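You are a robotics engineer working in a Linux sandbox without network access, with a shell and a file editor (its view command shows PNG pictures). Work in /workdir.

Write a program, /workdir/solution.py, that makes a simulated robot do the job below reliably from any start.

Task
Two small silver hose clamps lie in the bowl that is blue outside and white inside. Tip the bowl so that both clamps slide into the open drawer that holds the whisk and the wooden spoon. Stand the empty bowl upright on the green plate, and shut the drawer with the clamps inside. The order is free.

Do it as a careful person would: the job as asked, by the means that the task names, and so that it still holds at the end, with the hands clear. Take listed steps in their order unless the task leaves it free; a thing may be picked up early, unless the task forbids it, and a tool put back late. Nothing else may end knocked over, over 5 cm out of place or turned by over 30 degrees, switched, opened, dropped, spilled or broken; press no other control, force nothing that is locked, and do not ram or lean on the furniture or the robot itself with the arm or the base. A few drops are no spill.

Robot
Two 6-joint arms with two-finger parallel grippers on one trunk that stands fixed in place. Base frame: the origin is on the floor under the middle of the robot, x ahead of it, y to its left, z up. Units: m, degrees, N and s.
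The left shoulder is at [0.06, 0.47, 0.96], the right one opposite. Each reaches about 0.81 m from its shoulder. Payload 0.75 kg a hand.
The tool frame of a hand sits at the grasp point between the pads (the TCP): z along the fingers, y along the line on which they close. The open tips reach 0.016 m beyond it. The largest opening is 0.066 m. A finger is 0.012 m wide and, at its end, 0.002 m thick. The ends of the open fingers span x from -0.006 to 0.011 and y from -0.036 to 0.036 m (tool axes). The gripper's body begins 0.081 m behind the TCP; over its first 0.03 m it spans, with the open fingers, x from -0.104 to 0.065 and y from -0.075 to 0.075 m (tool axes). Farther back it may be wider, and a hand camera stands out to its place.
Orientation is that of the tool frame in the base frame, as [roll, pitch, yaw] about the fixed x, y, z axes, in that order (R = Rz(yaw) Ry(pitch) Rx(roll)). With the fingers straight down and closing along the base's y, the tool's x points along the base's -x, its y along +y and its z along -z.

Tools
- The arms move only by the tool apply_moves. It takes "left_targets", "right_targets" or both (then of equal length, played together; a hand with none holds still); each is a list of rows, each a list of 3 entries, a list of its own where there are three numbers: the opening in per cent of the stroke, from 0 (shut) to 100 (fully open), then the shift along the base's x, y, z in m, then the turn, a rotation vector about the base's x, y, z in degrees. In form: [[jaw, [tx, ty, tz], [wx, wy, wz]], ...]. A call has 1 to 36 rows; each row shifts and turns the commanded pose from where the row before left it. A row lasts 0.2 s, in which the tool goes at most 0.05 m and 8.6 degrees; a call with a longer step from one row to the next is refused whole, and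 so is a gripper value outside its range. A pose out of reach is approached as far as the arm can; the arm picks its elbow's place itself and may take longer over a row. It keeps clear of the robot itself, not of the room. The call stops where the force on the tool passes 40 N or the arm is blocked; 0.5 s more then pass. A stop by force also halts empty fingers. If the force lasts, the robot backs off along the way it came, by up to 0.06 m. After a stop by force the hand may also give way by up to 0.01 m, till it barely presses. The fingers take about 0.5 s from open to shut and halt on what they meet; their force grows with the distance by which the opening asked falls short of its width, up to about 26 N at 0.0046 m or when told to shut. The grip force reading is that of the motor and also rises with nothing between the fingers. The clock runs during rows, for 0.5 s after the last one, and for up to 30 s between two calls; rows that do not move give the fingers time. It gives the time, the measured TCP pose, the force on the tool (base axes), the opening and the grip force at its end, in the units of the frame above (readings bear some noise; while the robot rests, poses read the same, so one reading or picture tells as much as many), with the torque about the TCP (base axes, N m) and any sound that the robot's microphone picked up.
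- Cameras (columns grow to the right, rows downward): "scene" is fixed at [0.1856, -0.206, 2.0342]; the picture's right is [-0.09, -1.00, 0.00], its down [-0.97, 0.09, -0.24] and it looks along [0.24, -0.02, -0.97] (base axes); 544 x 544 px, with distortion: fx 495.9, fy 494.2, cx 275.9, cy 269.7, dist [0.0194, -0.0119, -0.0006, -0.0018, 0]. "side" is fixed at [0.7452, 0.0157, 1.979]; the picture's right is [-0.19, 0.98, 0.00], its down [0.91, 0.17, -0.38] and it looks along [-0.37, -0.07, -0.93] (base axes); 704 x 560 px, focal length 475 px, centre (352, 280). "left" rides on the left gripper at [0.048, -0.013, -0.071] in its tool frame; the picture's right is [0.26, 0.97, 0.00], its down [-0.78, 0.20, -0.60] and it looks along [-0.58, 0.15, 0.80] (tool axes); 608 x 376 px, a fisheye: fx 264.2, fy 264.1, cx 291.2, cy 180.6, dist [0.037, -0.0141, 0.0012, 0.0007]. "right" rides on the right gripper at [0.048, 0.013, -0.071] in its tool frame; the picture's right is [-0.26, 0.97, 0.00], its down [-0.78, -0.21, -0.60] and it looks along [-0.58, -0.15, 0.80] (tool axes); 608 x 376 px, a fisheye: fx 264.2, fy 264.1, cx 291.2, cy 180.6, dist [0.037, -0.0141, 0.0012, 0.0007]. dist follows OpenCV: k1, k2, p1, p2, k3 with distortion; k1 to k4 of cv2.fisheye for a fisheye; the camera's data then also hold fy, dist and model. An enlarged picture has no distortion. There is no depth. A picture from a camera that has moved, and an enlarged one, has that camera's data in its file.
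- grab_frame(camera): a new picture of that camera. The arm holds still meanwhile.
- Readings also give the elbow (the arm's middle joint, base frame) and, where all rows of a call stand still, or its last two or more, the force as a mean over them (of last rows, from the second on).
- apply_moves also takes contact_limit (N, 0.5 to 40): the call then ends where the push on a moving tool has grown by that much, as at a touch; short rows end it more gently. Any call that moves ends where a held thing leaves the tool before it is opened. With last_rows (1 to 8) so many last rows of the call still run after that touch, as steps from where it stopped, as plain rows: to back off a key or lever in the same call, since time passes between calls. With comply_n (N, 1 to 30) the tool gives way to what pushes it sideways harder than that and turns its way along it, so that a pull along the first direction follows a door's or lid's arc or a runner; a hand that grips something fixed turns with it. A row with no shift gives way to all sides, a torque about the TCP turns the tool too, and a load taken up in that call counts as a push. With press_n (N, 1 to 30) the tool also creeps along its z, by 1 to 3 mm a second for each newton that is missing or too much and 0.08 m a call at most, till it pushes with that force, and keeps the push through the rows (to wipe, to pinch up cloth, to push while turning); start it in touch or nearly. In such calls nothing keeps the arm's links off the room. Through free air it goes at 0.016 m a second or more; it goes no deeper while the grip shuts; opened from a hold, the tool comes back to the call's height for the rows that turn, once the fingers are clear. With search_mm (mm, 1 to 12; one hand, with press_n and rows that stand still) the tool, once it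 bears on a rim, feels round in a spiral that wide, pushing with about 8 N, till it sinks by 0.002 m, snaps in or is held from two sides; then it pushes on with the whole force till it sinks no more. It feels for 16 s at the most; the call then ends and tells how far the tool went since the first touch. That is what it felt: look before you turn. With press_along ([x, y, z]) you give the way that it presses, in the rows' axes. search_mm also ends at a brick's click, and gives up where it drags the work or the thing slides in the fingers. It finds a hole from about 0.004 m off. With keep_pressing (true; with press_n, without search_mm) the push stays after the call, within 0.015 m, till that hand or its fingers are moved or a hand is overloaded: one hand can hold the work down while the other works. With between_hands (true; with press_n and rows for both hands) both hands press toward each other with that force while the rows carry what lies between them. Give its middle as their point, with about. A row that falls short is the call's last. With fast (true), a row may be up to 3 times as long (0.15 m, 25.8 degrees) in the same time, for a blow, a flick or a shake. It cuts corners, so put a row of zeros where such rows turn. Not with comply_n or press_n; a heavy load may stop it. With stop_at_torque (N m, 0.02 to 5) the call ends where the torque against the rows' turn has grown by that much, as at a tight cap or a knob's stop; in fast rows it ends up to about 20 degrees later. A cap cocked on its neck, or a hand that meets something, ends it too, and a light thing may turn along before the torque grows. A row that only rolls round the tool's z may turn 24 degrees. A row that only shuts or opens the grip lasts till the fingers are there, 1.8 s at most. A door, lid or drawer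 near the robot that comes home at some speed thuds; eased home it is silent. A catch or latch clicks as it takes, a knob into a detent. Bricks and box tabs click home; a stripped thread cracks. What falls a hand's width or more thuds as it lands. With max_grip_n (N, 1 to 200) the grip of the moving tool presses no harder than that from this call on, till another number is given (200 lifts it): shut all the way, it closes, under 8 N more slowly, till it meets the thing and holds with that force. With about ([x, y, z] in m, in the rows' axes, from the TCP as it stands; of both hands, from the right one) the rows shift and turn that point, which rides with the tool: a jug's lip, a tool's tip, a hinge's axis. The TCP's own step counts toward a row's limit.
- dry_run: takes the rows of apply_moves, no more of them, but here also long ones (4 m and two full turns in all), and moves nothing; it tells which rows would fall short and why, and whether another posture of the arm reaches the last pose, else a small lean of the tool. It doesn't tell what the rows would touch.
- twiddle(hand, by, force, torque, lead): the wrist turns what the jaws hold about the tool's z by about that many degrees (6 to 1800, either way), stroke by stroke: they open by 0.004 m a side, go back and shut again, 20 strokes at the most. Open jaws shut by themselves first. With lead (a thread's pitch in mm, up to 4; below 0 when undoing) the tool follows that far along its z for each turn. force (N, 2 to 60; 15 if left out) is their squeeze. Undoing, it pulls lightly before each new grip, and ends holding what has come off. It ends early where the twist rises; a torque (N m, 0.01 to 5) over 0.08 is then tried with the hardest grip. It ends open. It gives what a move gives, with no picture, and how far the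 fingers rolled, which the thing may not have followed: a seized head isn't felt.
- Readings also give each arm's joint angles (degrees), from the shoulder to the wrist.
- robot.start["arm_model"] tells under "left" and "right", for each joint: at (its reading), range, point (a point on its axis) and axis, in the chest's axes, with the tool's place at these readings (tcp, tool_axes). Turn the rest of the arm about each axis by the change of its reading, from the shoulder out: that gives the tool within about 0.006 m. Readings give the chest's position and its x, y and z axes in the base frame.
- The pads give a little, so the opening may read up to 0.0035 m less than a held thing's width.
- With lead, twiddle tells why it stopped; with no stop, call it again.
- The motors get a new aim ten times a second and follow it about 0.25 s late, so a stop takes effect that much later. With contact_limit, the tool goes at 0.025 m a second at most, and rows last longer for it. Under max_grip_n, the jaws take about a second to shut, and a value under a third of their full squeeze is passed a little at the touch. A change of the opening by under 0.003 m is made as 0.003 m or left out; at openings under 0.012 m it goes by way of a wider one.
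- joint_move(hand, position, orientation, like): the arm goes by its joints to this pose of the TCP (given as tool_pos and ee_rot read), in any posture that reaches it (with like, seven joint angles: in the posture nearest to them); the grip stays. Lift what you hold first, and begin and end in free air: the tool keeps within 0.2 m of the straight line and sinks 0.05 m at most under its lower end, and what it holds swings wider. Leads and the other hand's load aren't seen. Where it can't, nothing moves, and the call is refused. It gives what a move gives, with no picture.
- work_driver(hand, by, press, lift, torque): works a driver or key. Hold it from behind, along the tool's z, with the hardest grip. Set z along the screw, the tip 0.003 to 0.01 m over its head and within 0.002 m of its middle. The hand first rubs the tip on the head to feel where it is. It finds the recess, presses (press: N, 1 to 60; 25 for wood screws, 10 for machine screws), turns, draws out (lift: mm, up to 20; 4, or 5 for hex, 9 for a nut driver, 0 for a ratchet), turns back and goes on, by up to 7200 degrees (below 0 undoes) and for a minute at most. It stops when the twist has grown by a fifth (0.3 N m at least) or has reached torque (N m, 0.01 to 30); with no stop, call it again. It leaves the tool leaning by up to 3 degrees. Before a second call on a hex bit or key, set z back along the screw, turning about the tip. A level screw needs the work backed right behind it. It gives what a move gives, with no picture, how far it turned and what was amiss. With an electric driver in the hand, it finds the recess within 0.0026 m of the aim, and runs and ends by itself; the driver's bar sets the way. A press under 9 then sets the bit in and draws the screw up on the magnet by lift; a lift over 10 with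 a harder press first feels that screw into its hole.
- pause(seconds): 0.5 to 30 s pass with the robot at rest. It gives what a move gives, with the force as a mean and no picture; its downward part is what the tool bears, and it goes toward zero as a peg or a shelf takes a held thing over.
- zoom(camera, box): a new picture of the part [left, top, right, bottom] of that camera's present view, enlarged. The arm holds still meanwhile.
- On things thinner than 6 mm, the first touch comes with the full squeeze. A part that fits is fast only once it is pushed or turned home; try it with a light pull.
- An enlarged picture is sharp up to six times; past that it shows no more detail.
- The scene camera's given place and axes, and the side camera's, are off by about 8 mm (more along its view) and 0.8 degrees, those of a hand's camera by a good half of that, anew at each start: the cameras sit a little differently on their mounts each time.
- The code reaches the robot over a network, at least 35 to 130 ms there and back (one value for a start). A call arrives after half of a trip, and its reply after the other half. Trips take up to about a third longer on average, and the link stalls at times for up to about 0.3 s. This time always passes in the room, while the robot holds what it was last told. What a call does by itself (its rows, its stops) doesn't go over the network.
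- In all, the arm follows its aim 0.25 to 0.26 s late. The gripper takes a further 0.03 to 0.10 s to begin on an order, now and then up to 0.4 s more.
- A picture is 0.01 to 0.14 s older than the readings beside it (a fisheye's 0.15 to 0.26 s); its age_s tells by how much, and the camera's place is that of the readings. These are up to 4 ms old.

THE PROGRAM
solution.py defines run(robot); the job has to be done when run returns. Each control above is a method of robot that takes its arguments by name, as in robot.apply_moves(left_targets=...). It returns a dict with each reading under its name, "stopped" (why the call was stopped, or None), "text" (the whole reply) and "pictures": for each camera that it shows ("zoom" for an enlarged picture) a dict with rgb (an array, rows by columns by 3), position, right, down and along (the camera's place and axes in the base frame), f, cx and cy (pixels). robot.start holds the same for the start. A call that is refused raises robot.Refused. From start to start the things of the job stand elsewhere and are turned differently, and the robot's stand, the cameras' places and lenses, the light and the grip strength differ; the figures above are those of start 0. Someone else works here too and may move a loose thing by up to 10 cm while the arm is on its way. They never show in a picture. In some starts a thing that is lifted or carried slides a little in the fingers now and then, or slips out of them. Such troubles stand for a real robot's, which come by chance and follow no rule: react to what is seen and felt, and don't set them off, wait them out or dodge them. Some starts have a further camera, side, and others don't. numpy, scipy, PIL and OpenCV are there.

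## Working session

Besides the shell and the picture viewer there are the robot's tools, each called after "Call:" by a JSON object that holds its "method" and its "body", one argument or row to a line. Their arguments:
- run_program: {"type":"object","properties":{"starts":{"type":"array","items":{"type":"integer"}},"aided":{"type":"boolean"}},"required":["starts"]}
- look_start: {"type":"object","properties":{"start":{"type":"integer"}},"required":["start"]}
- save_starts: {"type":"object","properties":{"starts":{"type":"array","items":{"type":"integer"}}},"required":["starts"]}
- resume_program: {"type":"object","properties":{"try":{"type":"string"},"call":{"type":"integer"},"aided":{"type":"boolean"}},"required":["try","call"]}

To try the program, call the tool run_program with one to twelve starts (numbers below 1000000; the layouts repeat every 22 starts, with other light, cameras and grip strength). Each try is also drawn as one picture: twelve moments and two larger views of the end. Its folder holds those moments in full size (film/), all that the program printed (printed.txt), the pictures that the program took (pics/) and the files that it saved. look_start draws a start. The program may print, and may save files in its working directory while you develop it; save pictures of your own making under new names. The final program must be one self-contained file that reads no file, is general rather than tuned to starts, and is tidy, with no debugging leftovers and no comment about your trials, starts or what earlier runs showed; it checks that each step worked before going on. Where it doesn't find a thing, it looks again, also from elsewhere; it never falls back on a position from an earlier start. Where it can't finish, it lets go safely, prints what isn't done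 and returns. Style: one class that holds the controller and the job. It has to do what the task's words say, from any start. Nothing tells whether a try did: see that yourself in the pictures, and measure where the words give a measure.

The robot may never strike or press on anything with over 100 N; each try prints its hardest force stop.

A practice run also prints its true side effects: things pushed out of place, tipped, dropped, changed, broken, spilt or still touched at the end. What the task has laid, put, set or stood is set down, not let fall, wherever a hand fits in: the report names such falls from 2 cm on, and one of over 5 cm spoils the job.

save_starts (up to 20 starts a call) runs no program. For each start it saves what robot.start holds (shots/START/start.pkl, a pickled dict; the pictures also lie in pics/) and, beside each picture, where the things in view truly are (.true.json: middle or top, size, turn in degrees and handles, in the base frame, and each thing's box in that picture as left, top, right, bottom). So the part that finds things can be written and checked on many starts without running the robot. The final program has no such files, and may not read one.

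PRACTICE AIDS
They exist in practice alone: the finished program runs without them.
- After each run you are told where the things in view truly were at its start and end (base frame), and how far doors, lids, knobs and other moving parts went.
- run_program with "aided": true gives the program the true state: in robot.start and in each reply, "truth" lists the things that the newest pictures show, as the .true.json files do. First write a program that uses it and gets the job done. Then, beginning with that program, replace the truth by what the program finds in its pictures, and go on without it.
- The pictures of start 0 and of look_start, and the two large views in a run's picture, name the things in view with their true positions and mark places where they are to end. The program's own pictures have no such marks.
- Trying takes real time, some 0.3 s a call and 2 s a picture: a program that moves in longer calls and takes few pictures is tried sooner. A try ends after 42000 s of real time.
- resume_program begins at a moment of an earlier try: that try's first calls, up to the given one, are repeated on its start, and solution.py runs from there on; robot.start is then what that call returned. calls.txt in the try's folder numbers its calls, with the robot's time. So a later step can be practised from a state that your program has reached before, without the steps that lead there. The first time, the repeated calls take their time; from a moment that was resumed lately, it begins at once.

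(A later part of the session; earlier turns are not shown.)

View /workdir/pics/m0.png

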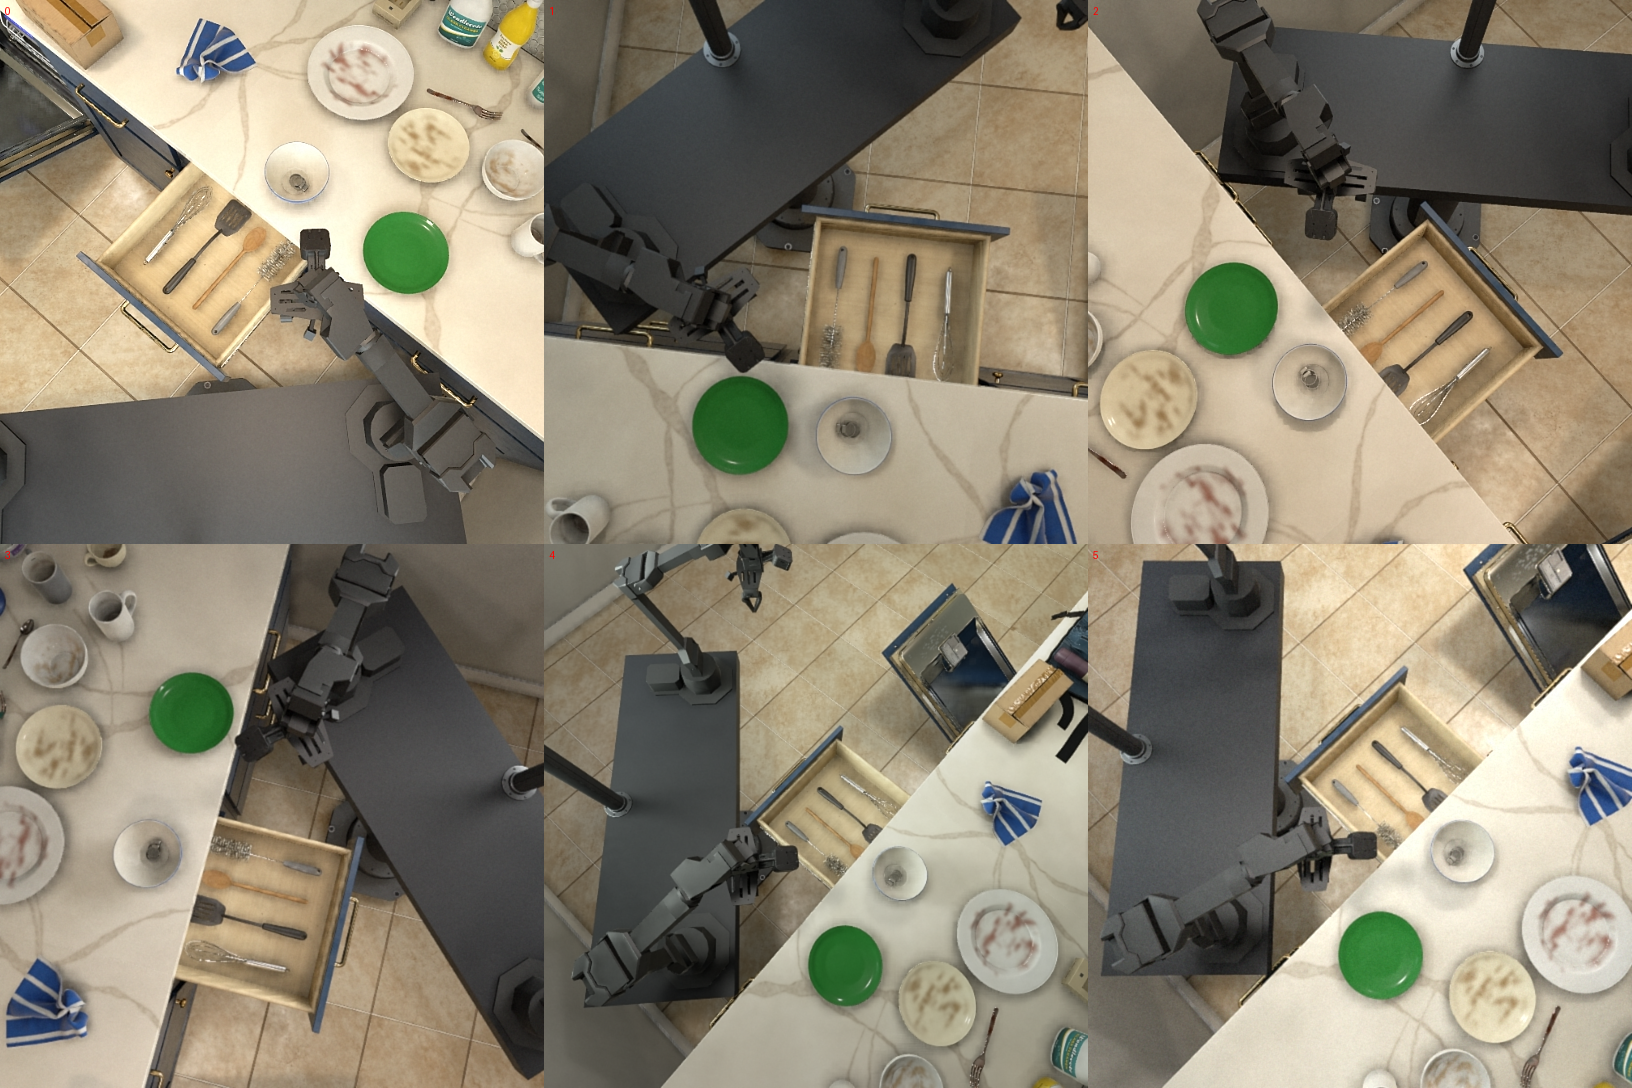

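View /workdir/pics/m1.png

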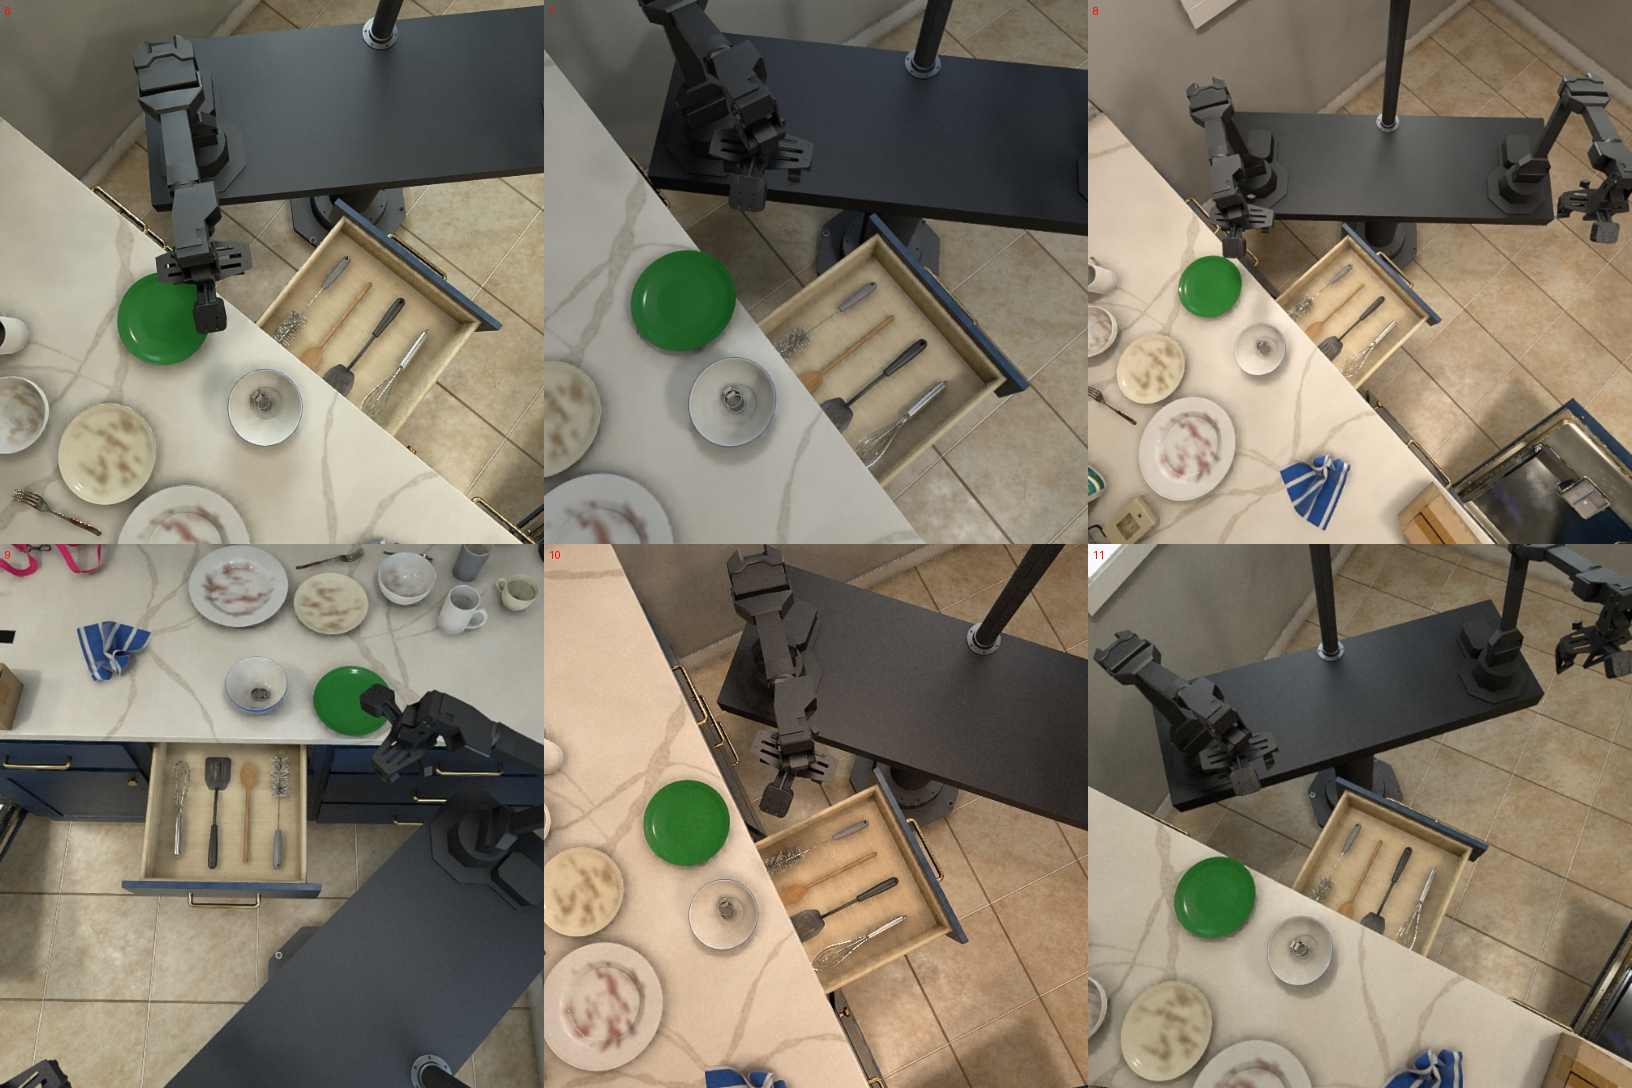

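View /workdir/pics/m2.png

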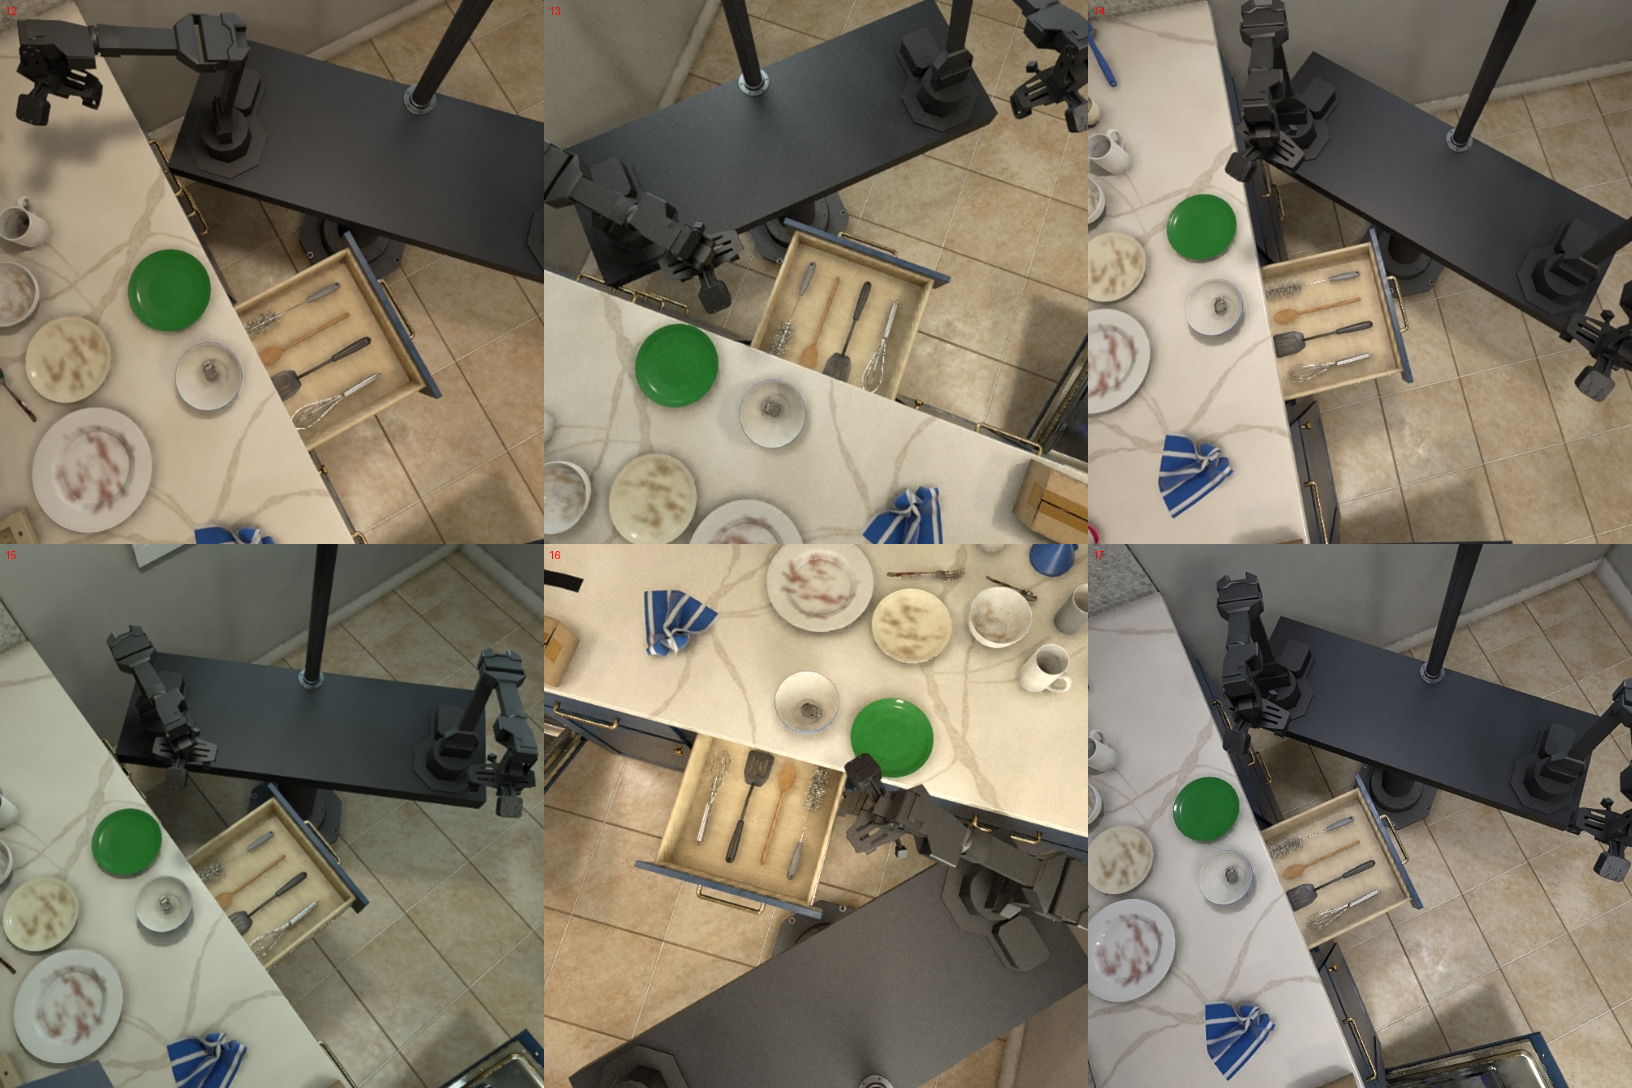

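View /workdir/pics/m3.png

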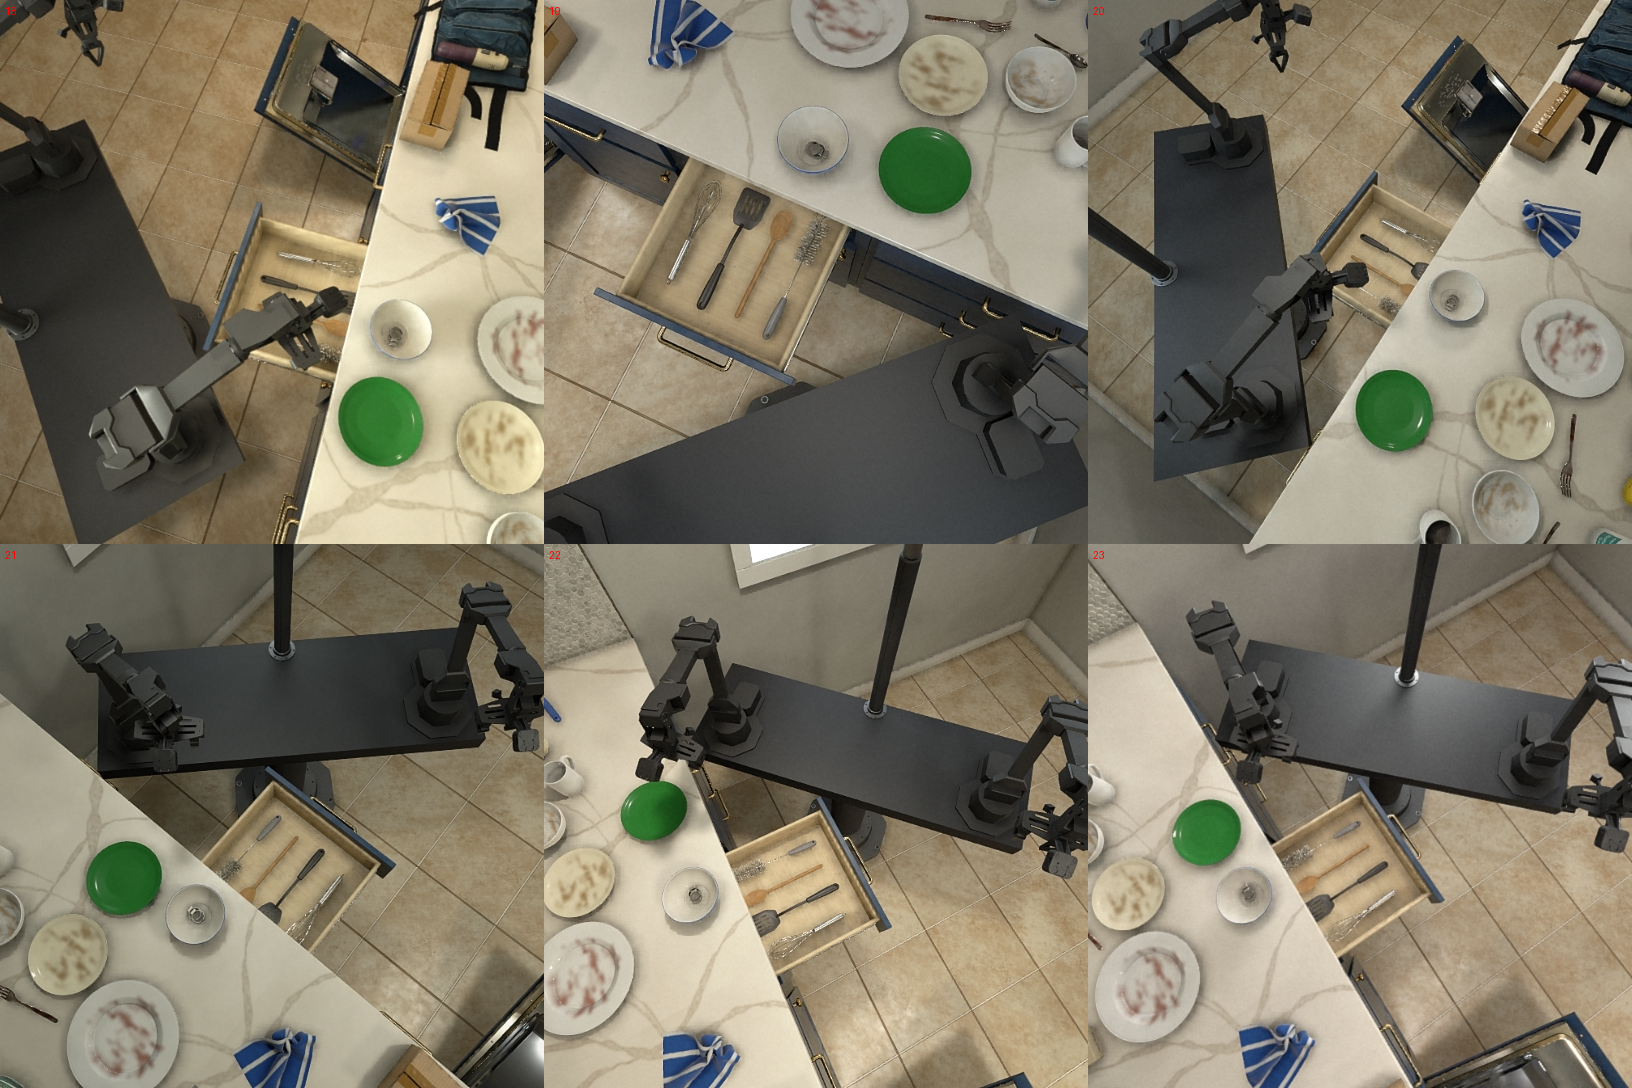

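```bash
cd /workdir; cat > tr.py <<'E'
import json,pickle,numpy as np,glob
def truth(s):
    T={}
    for c in ['side','left','right','scene']:
        try: j=json.load(open(f'/workdir/shots/{s}/pics/000_{c}.true.json'))
        except FileNotFoundError: continue
        cl=[]
        for t in j['things']:
            n=t['name']
            if n=='utensil drawer': n='dfloor' if 'top' in t else 'drawer'
            if n=='hose clamp': cl.append(t); continue
            T[n]=t
        if len(cl)>=len(T.get('clamps',[])): T['clamps']=cl
    return T
def start(s): return pickle.load(open(f'/workdir/shots/{s}/start.pkl','rb'))
E
python3 -c "
from tr import *
for s in range(40):
    T=truth(s); d=start(s)
    b=T['cereal bowl'];p=T['side plate'];D=T['drawer'];F=T['dfloor']
    print(s,'B',b['centre'],b['size'],b['foot_top_z'],'P',p['centre'],p['size'][::2],'D',D['handles'],D['axis'][:2],D['now'],D['shut_open'][1],F['top'],F['size'],[k for k in T if k not in('cereal bowl','side plate','drawer','dfloor','clamps')])
for s in range(24):
    d=start(s);T=truth(s)
    print(s,d['left_tool_pos'],d['right_tool_pos'],d['chest position'],d['pictures']['scene']['position'],d['pictures']['scene']['f'],d['pictures']['side']['position'] if 'side' in d['pictures'] else None, T['clamps'][0]['size'])
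"
```

```text
0 B [0.658, -0.304, 0.948] [0.15, 0.148, 0.068] [0.914, 0.982] P [0.455, -0.54, 0.924] [0.2, 0.02] D [[0.351, 0.112, 0.748]] [-0.71, 0.71] 0.38 0.42 [0.55, -0.086, 0.701] [0.378, 0.4] []
1 B [0.658, -0.304, 0.948] [0.15, 0.148, 0.068] [0.914, 0.982] P [0.506, -0.479, 0.924] [0.2, 0.02] D [[0.351, 0.112, 0.748]] [-0.71, 0.71] 0.38 0.42 [0.55, -0.086, 0.701] [0.378, 0.4] []
2 B [0.658, -0.304, 0.948] [0.15, 0.148, 0.068] [0.914, 0.982] P [0.518, -0.493, 0.924] [0.2, 0.02] D [[0.351, 0.112, 0.748]] [-0.71, 0.71] 0.38 0.42 [0.55, -0.086, 0.701] [0.378, 0.4] ['bottle brush']
3 B [0.658, -0.304, 0.948] [0.15, 0.148, 0.068] [0.914, 0.982] P [0.415, -0.549, 0.924] [0.2, 0.02] D [[0.351, 0.112, 0.748]] [-0.71, 0.71] 0.38 0.42 [0.55, -0.086, 0.701] [0.378, 0.4] []
4 B [0.658, -0.304, 0.948] [0.15, 0.148, 0.068] [0.914, 0.982] P [0.491, -0.531, 0.924] [0.2, 0.02] D [[0.351, 0.112, 0.748]] [-0.71, 0.71] 0.38 0.42 [0.55, -0.086, 0.701] [0.378, 0.4] []
5 B [0.658, -0.304, 0.948] [0.15, 0.148, 0.068] [0.914, 0.982] P [0.464, -0.543, 0.924] [0.2, 0.02] D [[0.351, 0.112, 0.748]] [-0.71, 0.71] 0.38 0.42 [0.55, -0.086, 0.701] [0.378, 0.4] []
6 B [0.658, -0.375, 0.948] [0.15, 0.148, 0.068] [0.914, 0.982] P [0.456, -0.572, 0.924] [0.2, 0.02] D [[0.351, 0.042, 0.748]] [-0.71, 0.71] 0.38 0.42 [0.55, -0.157, 0.701] [0.378, 0.4] []
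7 B [0.658, -0.304, 0.948] [0.15, 0.148, 0.068] [0.914, 0.982] P [0.478, -0.435, 0.924] [0.2, 0.02] D [[0.351, 0.112, 0.748]] [-0.71, 0.71] 0.38 0.42 [0.55, -0.086, 0.701] [0.378, 0.4] ['bottle brush']
8 B [0.658, -0.375, 0.948] [0.15, 0.148, 0.068] [0.914, 0.982] P [0.467, -0.563, 0.924] [0.2, 0.02] D [[0.351, 0.042, 0.748]] [-0.71, 0.71] 0.38 0.42 [0.55, -0.157, 0.701] [0.378, 0.4] ['bottle brush']
9 B [0.693, -0.339, 0.948] [0.15, 0.148, 0.068] [0.914, 0.982] P [0.513, -0.499, 0.924] [0.2, 0.02] D [[0.387, 0.077, 0.748]] [-0.71, 0.71] 0.38 0.42 [0.585, -0.122, 0.701] [0.378, 0.4] []
10 B [0.658, -0.375, 0.948] [0.15, 0.148, 0.068] [0.914, 0.982] P [0.496, -0.535, 0.924] [0.2, 0.02] D [[0.351, 0.042, 0.748]] [-0.71, 0.71] 0.38 0.42 [0.55, -0.157, 0.701] [0.378, 0.4] ['bottle brush']
11 B [0.693, -0.339, 0.948] [0.15, 0.148, 0.068] [0.914, 0.982] P [0.5, -0.51, 0.924] [0.2, 0.02] D [[0.387, 0.077, 0.748]] [-0.71, 0.71] 0.38 0.42 [0.586, -0.122, 0.701] [0.378, 0.4] []
12 B [0.658, -0.304, 0.948] [0.15, 0.148, 0.068] [0.914, 0.982] P [0.497, -0.463, 0.924] [0.2, 0.02] D [[0.351, 0.112, 0.748]] [-0.71, 0.71] 0.38 0.42 [0.55, -0.086, 0.701] [0.378, 0.4] ['mug', 'teacup']
13 B [0.658, -0.304, 0.948] [0.15, 0.148, 0.068] [0.914, 0.982] P [0.462, -0.476, 0.924] [0.2, 0.02] D [[0.351, 0.112, 0.748]] [-0.71, 0.71] 0.38 0.42 [0.55, -0.086, 0.701] [0.378, 0.4] ['bottle brush']
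14 B [0.658, -0.304, 0.948] [0.15, 0.148, 0.068] [0.914, 0.982] P [0.492, -0.491, 0.924] [0.2, 0.02] D [[0.351, 0.112, 0.748]] [-0.71, 0.71] 0.38 0.42 [0.55, -0.086, 0.701] [0.378, 0.4] []
15 B [0.658, -0.304, 0.948] [0.15, 0.148, 0.068] [0.914, 0.982] P [0.489, -0.458, 0.924] [0.2, 0.02] D [[0.351, 0.112, 0.748]] [-0.71, 0.71] 0.38 0.42 [0.55, -0.086, 0.701] [0.378, 0.4] ['bottle brush']
16 B [0.658, -0.304, 0.948] [0.15, 0.148, 0.068] [0.914, 0.982] P [0.496, -0.445, 0.924] [0.2, 0.02] D [[0.351, 0.112, 0.748]] [-0.71, 0.71] 0.38 0.42 [0.55, -0.086, 0.701] [0.378, 0.4] []
17 B [0.693, -0.339, 0.948] [0.15, 0.148, 0.068] [0.914, 0.982] P [0.53, -0.498, 0.924] [0.2, 0.02] D [[0.387, 0.077, 0.748]] [-0.71, 0.71] 0.38 0.42 [0.585, -0.122, 0.701] [0.378, 0.4] []
18 B [0.658, -0.516, 0.948] [0.15, 0.148, 0.068] [0.914, 0.982] P [0.508, -0.672, 0.924] [0.2, 0.02] D [[0.351, -0.1, 0.748]] [-0.71, 0.71] 0.38 0.42 [0.55, -0.298, 0.701] [0.378, 0.4] ['bottle brush']
19 B [0.658, -0.304, 0.948] [0.15, 0.148, 0.068] [0.914, 0.982] P [0.528, -0.512, 0.924] [0.2, 0.02] D [[0.351, 0.112, 0.748]] [-0.71, 0.71] 0.38 0.42 [0.55, -0.086, 0.701] [0.378, 0.4] ['mug', 'teacup', 'towel drawer']
20 B [0.658, -0.304, 0.948] [0.15, 0.148, 0.068] [0.914, 0.982] P [0.422, -0.556, 0.924] [0.2, 0.02] D [[0.351, 0.112, 0.748]] [-0.71, 0.71] 0.38 0.42 [0.55, -0.086, 0.701] [0.378, 0.4] []
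21 B [0.658, -0.304, 0.948] [0.15, 0.148, 0.068] [0.914, 0.982] P [0.536, -0.495, 0.924] [0.2, 0.02] D [[0.351, 0.112, 0.748]] [-0.71, 0.71] 0.38 0.42 [0.55, -0.086, 0.701] [0.378, 0.4] []
22 B [0.658, -0.304, 0.948] [0.15, 0.148, 0.068] [0.914, 0.982] P [0.455, -0.54, 0.924] [0.2, 0.02] D [[0.351, 0.112, 0.748]] [-0.71, 0.71] 0.38 0.42 [0.55, -0.086, 0.701] [0.378, 0.4] []
23 B [0.658, -0.304, 0.948] [0.15, 0.148, 0.068] [0.914, 0.982] P [0.506, -0.479, 0.924] [0.2, 0.02] D [[0.351, 0.112, 0.748]] [-0.71, 0.71] 0.38 0.42 [0.55, -0.086, 0.701] [0.378, 0.4] ['bottle brush']
24 B [0.658, -0.304, 0.948] [0.15, 0.148, 0.068] [0.914, 0.982] P [0.518, -0.493, 0.924] [0.2, 0.02] D [[0.351, 0.112, 0.748]] [-0.71, 0.71] 0.38 0.42 [0.55, -0.086, 0.701] [0.378, 0.4] ['bottle brush']
25 B [0.658, -0.304, 0.948] [0.15, 0.148, 0.068] [0.914, 0.982] P [0.415, -0.549, 0.924] [0.2, 0.02] D [[0.351, 0.112, 0.748]] [-0.71, 0.71] 0.38 0.42 [0.55, -0.086, 0.701] [0.378, 0.4] ['bottle brush']
26 B [0.658, -0.304, 0.948] [0.15, 0.148, 0.068] [0.914, 0.982] P [0.492, -0.531, 0.924] [0.2, 0.02] D [[0.351, 0.112, 0.748]] [-0.71, 0.71] 0.38 0.42 [0.55, -0.086, 0.701] [0.378, 0.4] []
27 B [0.658, -0.304, 0.948] [0.15, 0.148, 0.068] [0.914, 0.982] P [0.464, -0.543, 0.924] [0.2, 0.02] D [[0.351, 0.112, 0.748]] [-0.71, 0.71] 0.38 0.42 [0.55, -0.086, 0.701] [0.378, 0.4] []
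28 B [0.658, -0.375, 0.948] [0.15, 0.148, 0.068] [0.914, 0.982] P [0.456, -0.572, 0.924] [0.2, 0.02] D [[0.351, 0.042, 0.748]] [-0.71, 0.71] 0.38 0.42 [0.55, -0.157, 0.701] [0.378, 0.4] []
29 B [0.658, -0.304, 0.948] [0.15, 0.148, 0.068] [0.914, 0.982] P [0.478, -0.436, 0.924] [0.2, 0.02] D [[0.351, 0.112, 0.748]] [-0.71, 0.71] 0.38 0.42 [0.55, -0.086, 0.701] [0.378, 0.4] []
30 B [0.658, -0.375, 0.948] [0.15, 0.148, 0.068] [0.914, 0.982] P [0.467, -0.563, 0.924] [0.2, 0.02] D [[0.351, 0.042, 0.748]] [-0.71, 0.71] 0.38 0.42 [0.55, -0.157, 0.701] [0.378, 0.4] ['bottle brush']
31 B [0.693, -0.339, 0.948] [0.15, 0.148, 0.068] [0.914, 0.982] P [0.513, -0.498, 0.924] [0.2, 0.02] D [[0.387, 0.077, 0.748]] [-0.71, 0.71] 0.38 0.42 [0.586, -0.122, 0.701] [0.378, 0.4] []
32 B [0.658, -0.375, 0.948] [0.15, 0.148, 0.068] [0.914, 0.982] P [0.496, -0.535, 0.924] [0.2, 0.02] D [[0.351, 0.042, 0.748]] [-0.71, 0.71] 0.38 0.42 [0.55, -0.157, 0.701] [0.378, 0.4] []
33 B [0.693, -0.339, 0.948] [0.15, 0.148, 0.068] [0.914, 0.982] P [0.5, -0.51, 0.924] [0.2, 0.02] D [[0.387, 0.077, 0.748]] [-0.71, 0.71] 0.38 0.42 [0.586, -0.122, 0.701] [0.378, 0.4] []
34 B [0.658, -0.304, 0.948] [0.15, 0.148, 0.068] [0.914, 0.982] P [0.497, -0.463, 0.924] [0.2, 0.02] D [[0.351, 0.112, 0.748]] [-0.71, 0.71] 0.38 0.42 [0.55, -0.086, 0.701] [0.378, 0.4] ['mug', 'teacup', 'towel drawer']
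35 B [0.658, -0.304, 0.948] [0.15, 0.148, 0.068] [0.914, 0.982] P [0.462, -0.476, 0.924] [0.2, 0.02] D [[0.351, 0.112, 0.748]] [-0.71, 0.71] 0.38 0.42 [0.55, -0.086, 0.701] [0.378, 0.4] ['mug', 'teacup', 'towel drawer']
36 B [0.658, -0.304, 0.948] [0.15, 0.148, 0.068] [0.914, 0.982] P [0.492, -0.491, 0.924] [0.2, 0.02] D [[0.351, 0.112, 0.748]] [-0.71, 0.71] 0.38 0.42 [0.55, -0.086, 0.701] [0.378, 0.4] ['mug', 'teacup']
37 B [0.658, -0.304, 0.948] [0.15, 0.148, 0.068] [0.914, 0.982] P [0.489, -0.458, 0.924] [0.2, 0.02] D [[0.351, 0.112, 0.748]] [-0.71, 0.71] 0.38 0.42 [0.55, -0.086, 0.701] [0.378, 0.4] []
38 B [0.658, -0.304, 0.948] [0.15, 0.148, 0.068] [0.914, 0.982] P [0.496, -0.445, 0.924] [0.2, 0.02] D [[0.351, 0.112, 0.748]] [-0.71, 0.71] 0.38 0.42 [0.55, -0.086, 0.701] [0.378, 0.4] ['bottle brush']
39 B [0.693, -0.339, 0.948] [0.15, 0.148, 0.068] [0.914, 0.982] P [0.53, -0.498, 0.924] [0.2, 0.02] D [[0.387, 0.077, 0.748]] [-0.71, 0.71] 0.38 0.42 [0.585, -0.122, 0.701] [0.378, 0.4] []
0 [0.3002, 0.4706, 1.1599] [0.3048, -0.2872, 1.1644] [-0.0001, -0.0, 0.96] [ 0.1856 -0.206   2.0342] 495.9 [0.7452 0.0157 1.979 ] [0.039, 0.031, 0.012]
1 [0.3003, 0.4701, 1.1579] [0.3157, -0.3245, 1.1342] [0.0001, 0.0, 0.9601] [ 0.4342 -0.1927  2.0253] 517.4 [0.4365 0.4392 2.271 ] [0.039, 0.031, 0.012]
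2 [0.3, 0.4704, 1.1577] [0.3164, -0.2747, 1.135] [-0.0002, 0.0001, 0.96] [ 0.6293 -0.1977  2.0036] 500.1 [0.793  0.7145 2.0518] [0.039, 0.031, 0.012]
3 [0.3004, 0.4702, 1.1575] [0.2745, -0.3157, 1.1952] [0.0, 0.0002, 0.9601] [ 0.4352 -0.1371  2.0558] 490.9 [0.6092 0.5614 1.7631] [0.039, 0.031, 0.012]
4 [0.3011, 0.4697, 1.1785] [0.2816, -0.3101, 1.1812] [0.0002, -0.0002, 0.9598] [ 0.4256 -0.4426  1.9827] 366.2 [0.6167 0.1585 1.9827] [0.039, 0.031, 0.012]
5 [0.3002, 0.4701, 1.1587] [0.3327, -0.3244, 1.1345] [-0.0001, -0.0, 0.96] [ 0.415  -0.4087  2.0072] 433.3 [0.8984 0.5221 1.6532] [0.039, 0.031, 0.012]
6 [0.3004, 0.4704, 1.1587] [0.3892, -0.4404, 1.1345] [-0.0001, -0.0001, 0.9599] [ 0.5339 -0.3358  2.0373] 514.8 [0.8642 0.3606 1.8089] [0.039, 0.031, 0.012]
7 [0.3002, 0.4695, 1.158] [0.3089, -0.2827, 1.1344] [0.0001, 0.0001, 0.96] [ 0.7241 -0.1536  1.9296] 536.8 [0.2167 0.2413 1.9299] [0.039, 0.031, 0.012]
8 [0.3002, 0.4697, 1.1586] [0.3454, -0.3789, 1.1349] [-0.0001, 0.0001, 0.9601] [ 0.662  -0.0681  2.0295] 353.5 [1.0775 0.2804 1.7008] [0.039, 0.031, 0.012]
9 [0.3, 0.4701, 1.1584] [0.2957, -0.3391, 1.1596] [0.0002, -0.0, 0.96] [0.1928 0.0783 1.9849] 478.6 [0.9346 0.4015 1.7278] [0.039, 0.031, 0.012]
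10 [0.3009, 0.47, 1.1583] [0.3248, -0.3124, 1.134] [0.0001, 0.0001, 0.9599] [ 0.5118 -0.1999  2.0509] 488.3 [1.0918 0.1488 1.7553] [0.039, 0.031, 0.012]
11 [0.3001, 0.4703, 1.1576] [0.3061, -0.3251, 1.1347] [0.0001, -0.0001, 0.96] [ 0.7555 -0.2102  1.9647] 412.8 [0.2242 0.2269 1.9651] [0.039, 0.031, 0.012]
12 [0.3004, 0.4702, 1.159] [0.1891, -0.7065, 1.1512] [0.0, -0.0001, 0.9599] [ 0.5285 -0.1852  2.0818] 482.0 [1.0363 0.4316 1.5618] [0.039, 0.031, 0.012]
13 [0.3006, 0.4696, 1.1575] [0.3192, -0.2711, 1.1343] [-0.0001, 0.0001, 0.96] [ 0.5532 -0.1367  2.007 ] 438.4 [0.968  0.3089 1.7406] [0.039, 0.031, 0.012]
14 [0.3003, 0.4696, 1.1681] [0.2907, -0.3015, 1.1722] [0.0002, 0.0002, 0.96] [0.5565 0.0929 1.9982] 383.3 [0.8831 0.7503 1.9788] [0.039, 0.031, 0.012]
15 [0.3004, 0.4698, 1.1577] [0.3186, -0.2719, 1.1349] [0.0, -0.0001, 0.9599] [0.8587 0.0117 2.2898] 497.1 [ 0.3288 -0.4741  1.9488] [0.039, 0.031, 0.012]
16 [0.3002, 0.47, 1.1589] [0.3123, -0.2787, 1.1616] [-0.0002, 0.0001, 0.9599] [ 0.2652 -0.1285  1.9992] 457.3 [1.0261 0.1429 1.7629] [0.039, 0.031, 0.012]
17 [0.3005, 0.4702, 1.1626] [0.3114, -0.3213, 1.1664] [0.0, -0.0, 0.9599] [0.5901 0.0377 2.0033] 358.3 [0.5149 0.7084 2.1186] [0.039, 0.031, 0.012]
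18 [0.3008, 0.47, 1.1585] [0.3872, -0.4441, 1.1343] [0.0001, -0.0001, 0.96] [ 0.2877 -0.5937  2.021 ] 426.6 [ 0.8363 -0.3025  2.0135] [0.039, 0.031, 0.012]
19 [0.3001, 0.4699, 1.1581] [0.1863, -0.7071, 1.1272] [0.0001, 0.0, 0.96] [ 0.1686 -0.1375  2.1013] 575.0 [1.0539 0.3573 1.6423] [0.039, 0.031, 0.012]
20 [0.3002, 0.4706, 1.158] [0.3003, -0.2919, 1.1344] [0.0001, 0.0001, 0.9599] [ 0.3562 -0.5623  1.9708] 372.5 [0.6429 0.1412 1.9845] [0.039, 0.031, 0.012]
21 [0.3007, 0.4701, 1.158] [0.2893, -0.303, 1.1856] [-0.0, -0.0002, 0.9601] [ 0.8522 -0.1062  2.3041] 520.6 [ 0.2517 -0.4478  1.9447] [0.039, 0.031, 0.012]
22 [0.3002, 0.4706, 1.1582] [0.3548, -0.4069, 1.1347] [-0.0001, -0.0002, 0.9599] [0.701  0.0712 1.9841] 364.0 [ 0.2916 -0.4988  1.984 ] [0.039, 0.031, 0.012]
23 [0.3004, 0.4703, 1.158] [0.3095, -0.2817, 1.134] [0.0001, -0.0, 0.96] [0.6275 0.0131 1.9992] 363.4 [-0.1458 -0.1364  2.2666] [0.039, 0.031, 0.012]
```

```bash
cd /workdir; cat > kin.py <<'E'
import numpy as np
from scipy.spatial.transform import Rotation as Rot
def rv(v): return Rot.from_rotvec(v).as_matrix()
class Arm:
    def __init__(s,start,side):
        m=start['arm_model'][side]
        s.idx=[i for i,r in enumerate(m['range']) if r[1]>r[0]]
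        c=np.array(start['chest position']);A=np.array(start['chest axes']).T
        s.at=np.radians(m['at'])[s.idx]; s.rng=np.radians(m['range'])[s.idx]
        s.pt=(np.array(m['point'])@A.T+c)[s.idx]; ax=(np.array(m['axis'])@A.T)[s.idx]
        s.ax=ax/np.linalg.norm(ax,axis=1)[:,None]
        s.tcp=A@np.array(m['tcp'])+c; s.R0=Rot.from_matrix(A@np.array(m['tool_axes']).T).as_matrix()
    def fk(s,q):
        R=np.eye(3);t=np.zeros(3);P=[];X=[]
        for i in range(6):
            P.append(R@s.pt[i]+t);X.append(R@s.ax[i])
            Ri=rv(s.ax[i]*(q[i]-s.at[i]))
            t=R@(s.pt[i]-Ri@s.pt[i])+t;R=R@Ri
        return R@s.tcp+t,R@s.R0,np.array(P),np.array(X)
    def ik(s,p,R,q,it=60):
        q=np.array(q,float)
        for _ in range(it):
            pp,RR,P,X=s.fk(q)
            e=np.r_[p-pp,0.2*Rot.from_matrix(R@RR.T).as_rotvec()]
            if np.linalg.norm(e)<1e-4:break
            J=np.vstack([np.cross(X,pp-P).T,0.2*X.T])
            dq=J.T@np.linalg.solve(J@J.T+1e-4*np.eye(6),e)
            dq*=min(1,0.3/np.abs(dq).max())
            q=np.clip(q+dq,s.rng[:,0],s.rng[:,1])
        return q,np.linalg.norm(e)
E
cat > solution.py <<'E'
import numpy as np, pickle
from scipy.spatial.transform import Rotation as Rot
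def frame(z,y):
    z=np.array(z,float);z/=np.linalg.norm(z);y=np.array(y,float);y-=z*(y@z);y/=np.linalg.norm(y)
    return np.c_[np.cross(y,z),y,z]
class C:
    def __init__(s,robot): s.r=robot;s.last=robot.start;s.jaw=100;s.n=0
    def pose(s): return np.array(s.last['right_tool_pos']),Rot.from_euler('xyz',s.last['right_ee_rot'],degrees=True).as_matrix()
    def go(s,p,R,v=0.03,w=6,**k):
        p0,R0=s.pose();d=np.array(p)-p0;r=np.degrees(Rot.from_matrix(R@R0.T).as_rotvec())
        n=int(max(1,np.ceil(np.linalg.norm(d)/v),np.ceil(np.linalg.norm(r)/w)))
        s.last=s.r.apply_moves(right_targets=[[s.jaw,(d/n).tolist(),(r/n).tolist()]]*n,**k)
        p1,R1=s.pose()
        print('go',np.round(p,3),'err',np.round(p1-p,4),np.round(np.degrees(Rot.from_matrix(R1@R.T).as_rotvec()),1),s.last['stopped'],s.last['right_joint angles'],s.last['right_wrist_force'],list(s.last.get('pictures',{})))
    def pic(s,c):
        o=s.r.grab_frame(camera=c);s.save(o,c);return o
    def save(s,o,c):
        pickle.dump(dict(o=dict(o),last={k:v for k,v in s.last.items() if k!='pictures'}),open(f'x{s.n:02d}_{c}.pkl','wb'));s.n+=1
def run(robot):
    c=C(robot)
    p,R=c.pose()
    u=np.array([1,-1,0])/2**.5;v=np.array([1,1,0])/2**.5;Z=np.array([0,0,1.])
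    o=robot.zoom(camera='scene',box=[252,128,342,218]);c.save(o,'zoom');print(o['text']);print({k:v for k,v in o['pictures']['zoom'].items() if k!='rgb'},o['pictures']['zoom']['rgb'].shape)
    c.go(p+[0,0,0.0],R); print(c.last['text']); print(c.last.keys())
    # low view of the bowl
    d=np.array([0.97,0.25,0])
    c.go([0.48,-0.33,1.06],frame(d*np.sin(.8)-Z*np.cos(.8),np.cross(Z,d)))
    c.go([0.52,-0.33,0.985],frame(d*np.sin(.9)-Z*np.cos(.9),np.cross(Z,d)))
    c.go([0.52,-0.33,0.985],frame(d*np.sin(.9)-Z*np.cos(.9),np.cross(Z,d)))
    o=c.pic('right');print(o['text']);print(o.keys())
    o=robot.zoom(camera='right',box=[150,0,450,250]);c.save(o,'zoom')
    c.go([0.45,-0.3,1.1],frame(d*np.sin(.8)-Z*np.cos(.8),np.cross(Z,d)))
    d=np.array([0.6,0.8,0])
    c.go([0.33,-0.15,1.0],frame(d*np.sin(.3)-Z*np.cos(.3),np.cross(Z,d)))
    c.pic('right')
    c.go([0.36,-0.17,0.92],frame(d*np.sin(.6)-Z*np.cos(.6),np.cross(Z,d)))
    c.pic('right')
    c.pic('left')
    print(robot.dry_run(right_targets=[[100,[0.5,0,0],[0,0,0]]]))
E
```

```text
(no output)
```

Call:
{"method": "run_program", "body": {
  "starts": [0],
  "aided": true
}}

```text
start 0: the program ran to its end; ended at 11 s after 14 calls; force stops 0; side effects: none; picture: runs/003_start0/film.png
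truly, at the start (base frame, m): cereal bowl middle [0.658, -0.304, 0.948], turned -135.0 degrees; utensil drawer top [0.55, -0.086, 0.701], turned -135.0 degrees; hose clamp middle [0.655, -0.306, 0.928], turned -135.0 degrees; hose clamp middle [0.648, -0.314, 0.928], turned -135.0 degrees; side plate middle [0.455, -0.54, 0.924], turned -21.0 degrees; utensil drawer middle [0.521, -0.057, 0.727], slid to 0.38 (shut 0.0, open 0.42)
truly, at the end (base frame, m): cereal bowl middle [0.658, -0.304, 0.948], turned -135.0 degrees; utensil drawer top [0.55, -0.086, 0.701], turned -135.0 degrees; hose clamp middle [0.655, -0.306, 0.928], turned -135.0 degrees; hose clamp middle [0.648, -0.314, 0.928], turned -135.0 degrees; side plate middle [0.455, -0.54, 0.924], turned -21.0 degrees; utensil drawer middle [0.521, -0.057, 0.727], slid to 0.38 (shut 0.0, open 0.42); bottle brush middle [0.445, -0.177, 0.733], turned -45.0 degrees; wooden spoon middle [0.509, -0.113, 0.709], turned -45.0 degrees; turner middle [0.573, -0.049, 0.711], turned -45.0 degrees; whisk middle [0.643, 0.021, 0.728], turned -45.0 degrees
truly, parts that move: utensil drawer slides from 0 (shut) to 420 (open) mm: 380 at the start, 380 to 380 on the way, 380 at the end
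-0.0004] [-0.2 -0.4  0.1] None [17.8, 1.1, 0.0, 119.0, -18.8, 8.5, 20.3] [1.8, 1.7, 6.3] []
taken
dict_keys(['stopped', 'text', 'taken', 'truth', 'pictures'])
go [ 0.45 -0.3   1.1 ] err [ 0.0007  0.0031 -0.0192] [-0.8  1.8  0.1] None [28.5, -12.2, 0.0, 110.1, -15.4, 40.2, 21.8] [1.5, 0.2, -8.9] []
go [ 0.33 -0.15  1.  ] err [-0.0021 -0.005   0.014 ] [ 1.7 -0.7 -0.6] None [48.8, -0.9, 0.0, 102.0, 2.0, 60.1, -4.5] [-8.9, -11.8, -6.0] []
go [ 0.36 -0.17  0.92] err [0.0008 0.0059 0.0066] [-0.4 -0.   0.8] None [42.6, 1.8, 0.0, 121.8, 15.4, 23.6, -23.7] [1.1, 2.0, 6.9] []
{'stopped': None, 'text': 'right hand would fall short: row 1 (row 1: the arm is stretched; short by 0.183 m and 0.0 degrees; no clear posture reaches the last pose from here)', 'right hand would fall short': 'row 1 (row 1: the arm is stretched; short by 0.183 m and 0.0 degrees; no clear posture reaches the last pose from here)', 'truth': [{'name': 'cereal bowl', 'centre': [0.658, -0.304, 0.948], 'size': [0.15, 0.148, 0.068], 'yaw': -135.0, 'tilt': 0, 'foot_top_z': [0.914, 0.982]}, {'name': 'utensil drawer', 'top': [0.55, -0.086, 0.701], 'size': [0.378, 0.4], 'yaw': -135.0}, {'name': 'hose clamp', 'centre': [0.655, -0.306, 0.928], 'size': [0.039, 0.031, 0.012], 'yaw': -135.0, 'tilt': 0, 'foot_top_z': [0.922, 0.934]}, {'name': 'hose clamp', 'centre': [0.648, -0.314, 0.928], 'size': [0.039, 0.031, 0.012], 'yaw': -135.0, 'tilt': 0, 'foot_top_z': [0.922, 0.934]}, {'name': 'side plate', 'centre': [0.455, -0.54, 0.924], 'size': [0.2, 0.197, 0.02], 'yaw': -21.0, 'tilt': 0, 'foot_top_z': [0.914, 0.934]}, {'name': 'utensil drawer', 'centre': [0.521, -0.057, 0.727], 'handles': [[0.351, 0.112, 0.748]], 'moves': 'slides', 'axis': [-0.71, 0.71, 0.0], 'now': 0.38, 'shut_open': [0.0, 0.42]}, {'name': 'bottle brush', 'centre':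 [0.445, -0.177, 0.733], 'size': [0.328, 0.058, 0.065], 'yaw': -45.0, 'tilt': 0, 'foot_top_z': [0.701, 0.766], 'handles': [[0.368, -0.095, 0.714]]}, {'name': 'wooden spoon', 'centre': [0.509, -0.113, 0.709], 'size': [0.299, 0.048, 0.016], 'yaw': -45.0, 'tilt': 0, 'foot_top_z': [0.701, 0.717], 'handles': [[0.467, -0.071, 0.707]]}, {'name': 'turner', 'centre': [0.573, -0.049, 0.711], 'size': [0.327, 0.077, 0.019], 'yaw': -45.0, 'tilt': 0, 'foot_top_z': [0.701, 0.72], 'handles': [[0.498, 0.025, 0.71]]}, {'name': 'whisk', 'centre': [0.643, 0.021, 0.728], 'size': [0.289, 0.056, 0.053], 'yaw': -45.0, 'tilt': 0, 'foot_top_z': [0.701, 0.754], 'handles': [[0.585, 0.076, 0.715]]}], 'pictures': {}}
```

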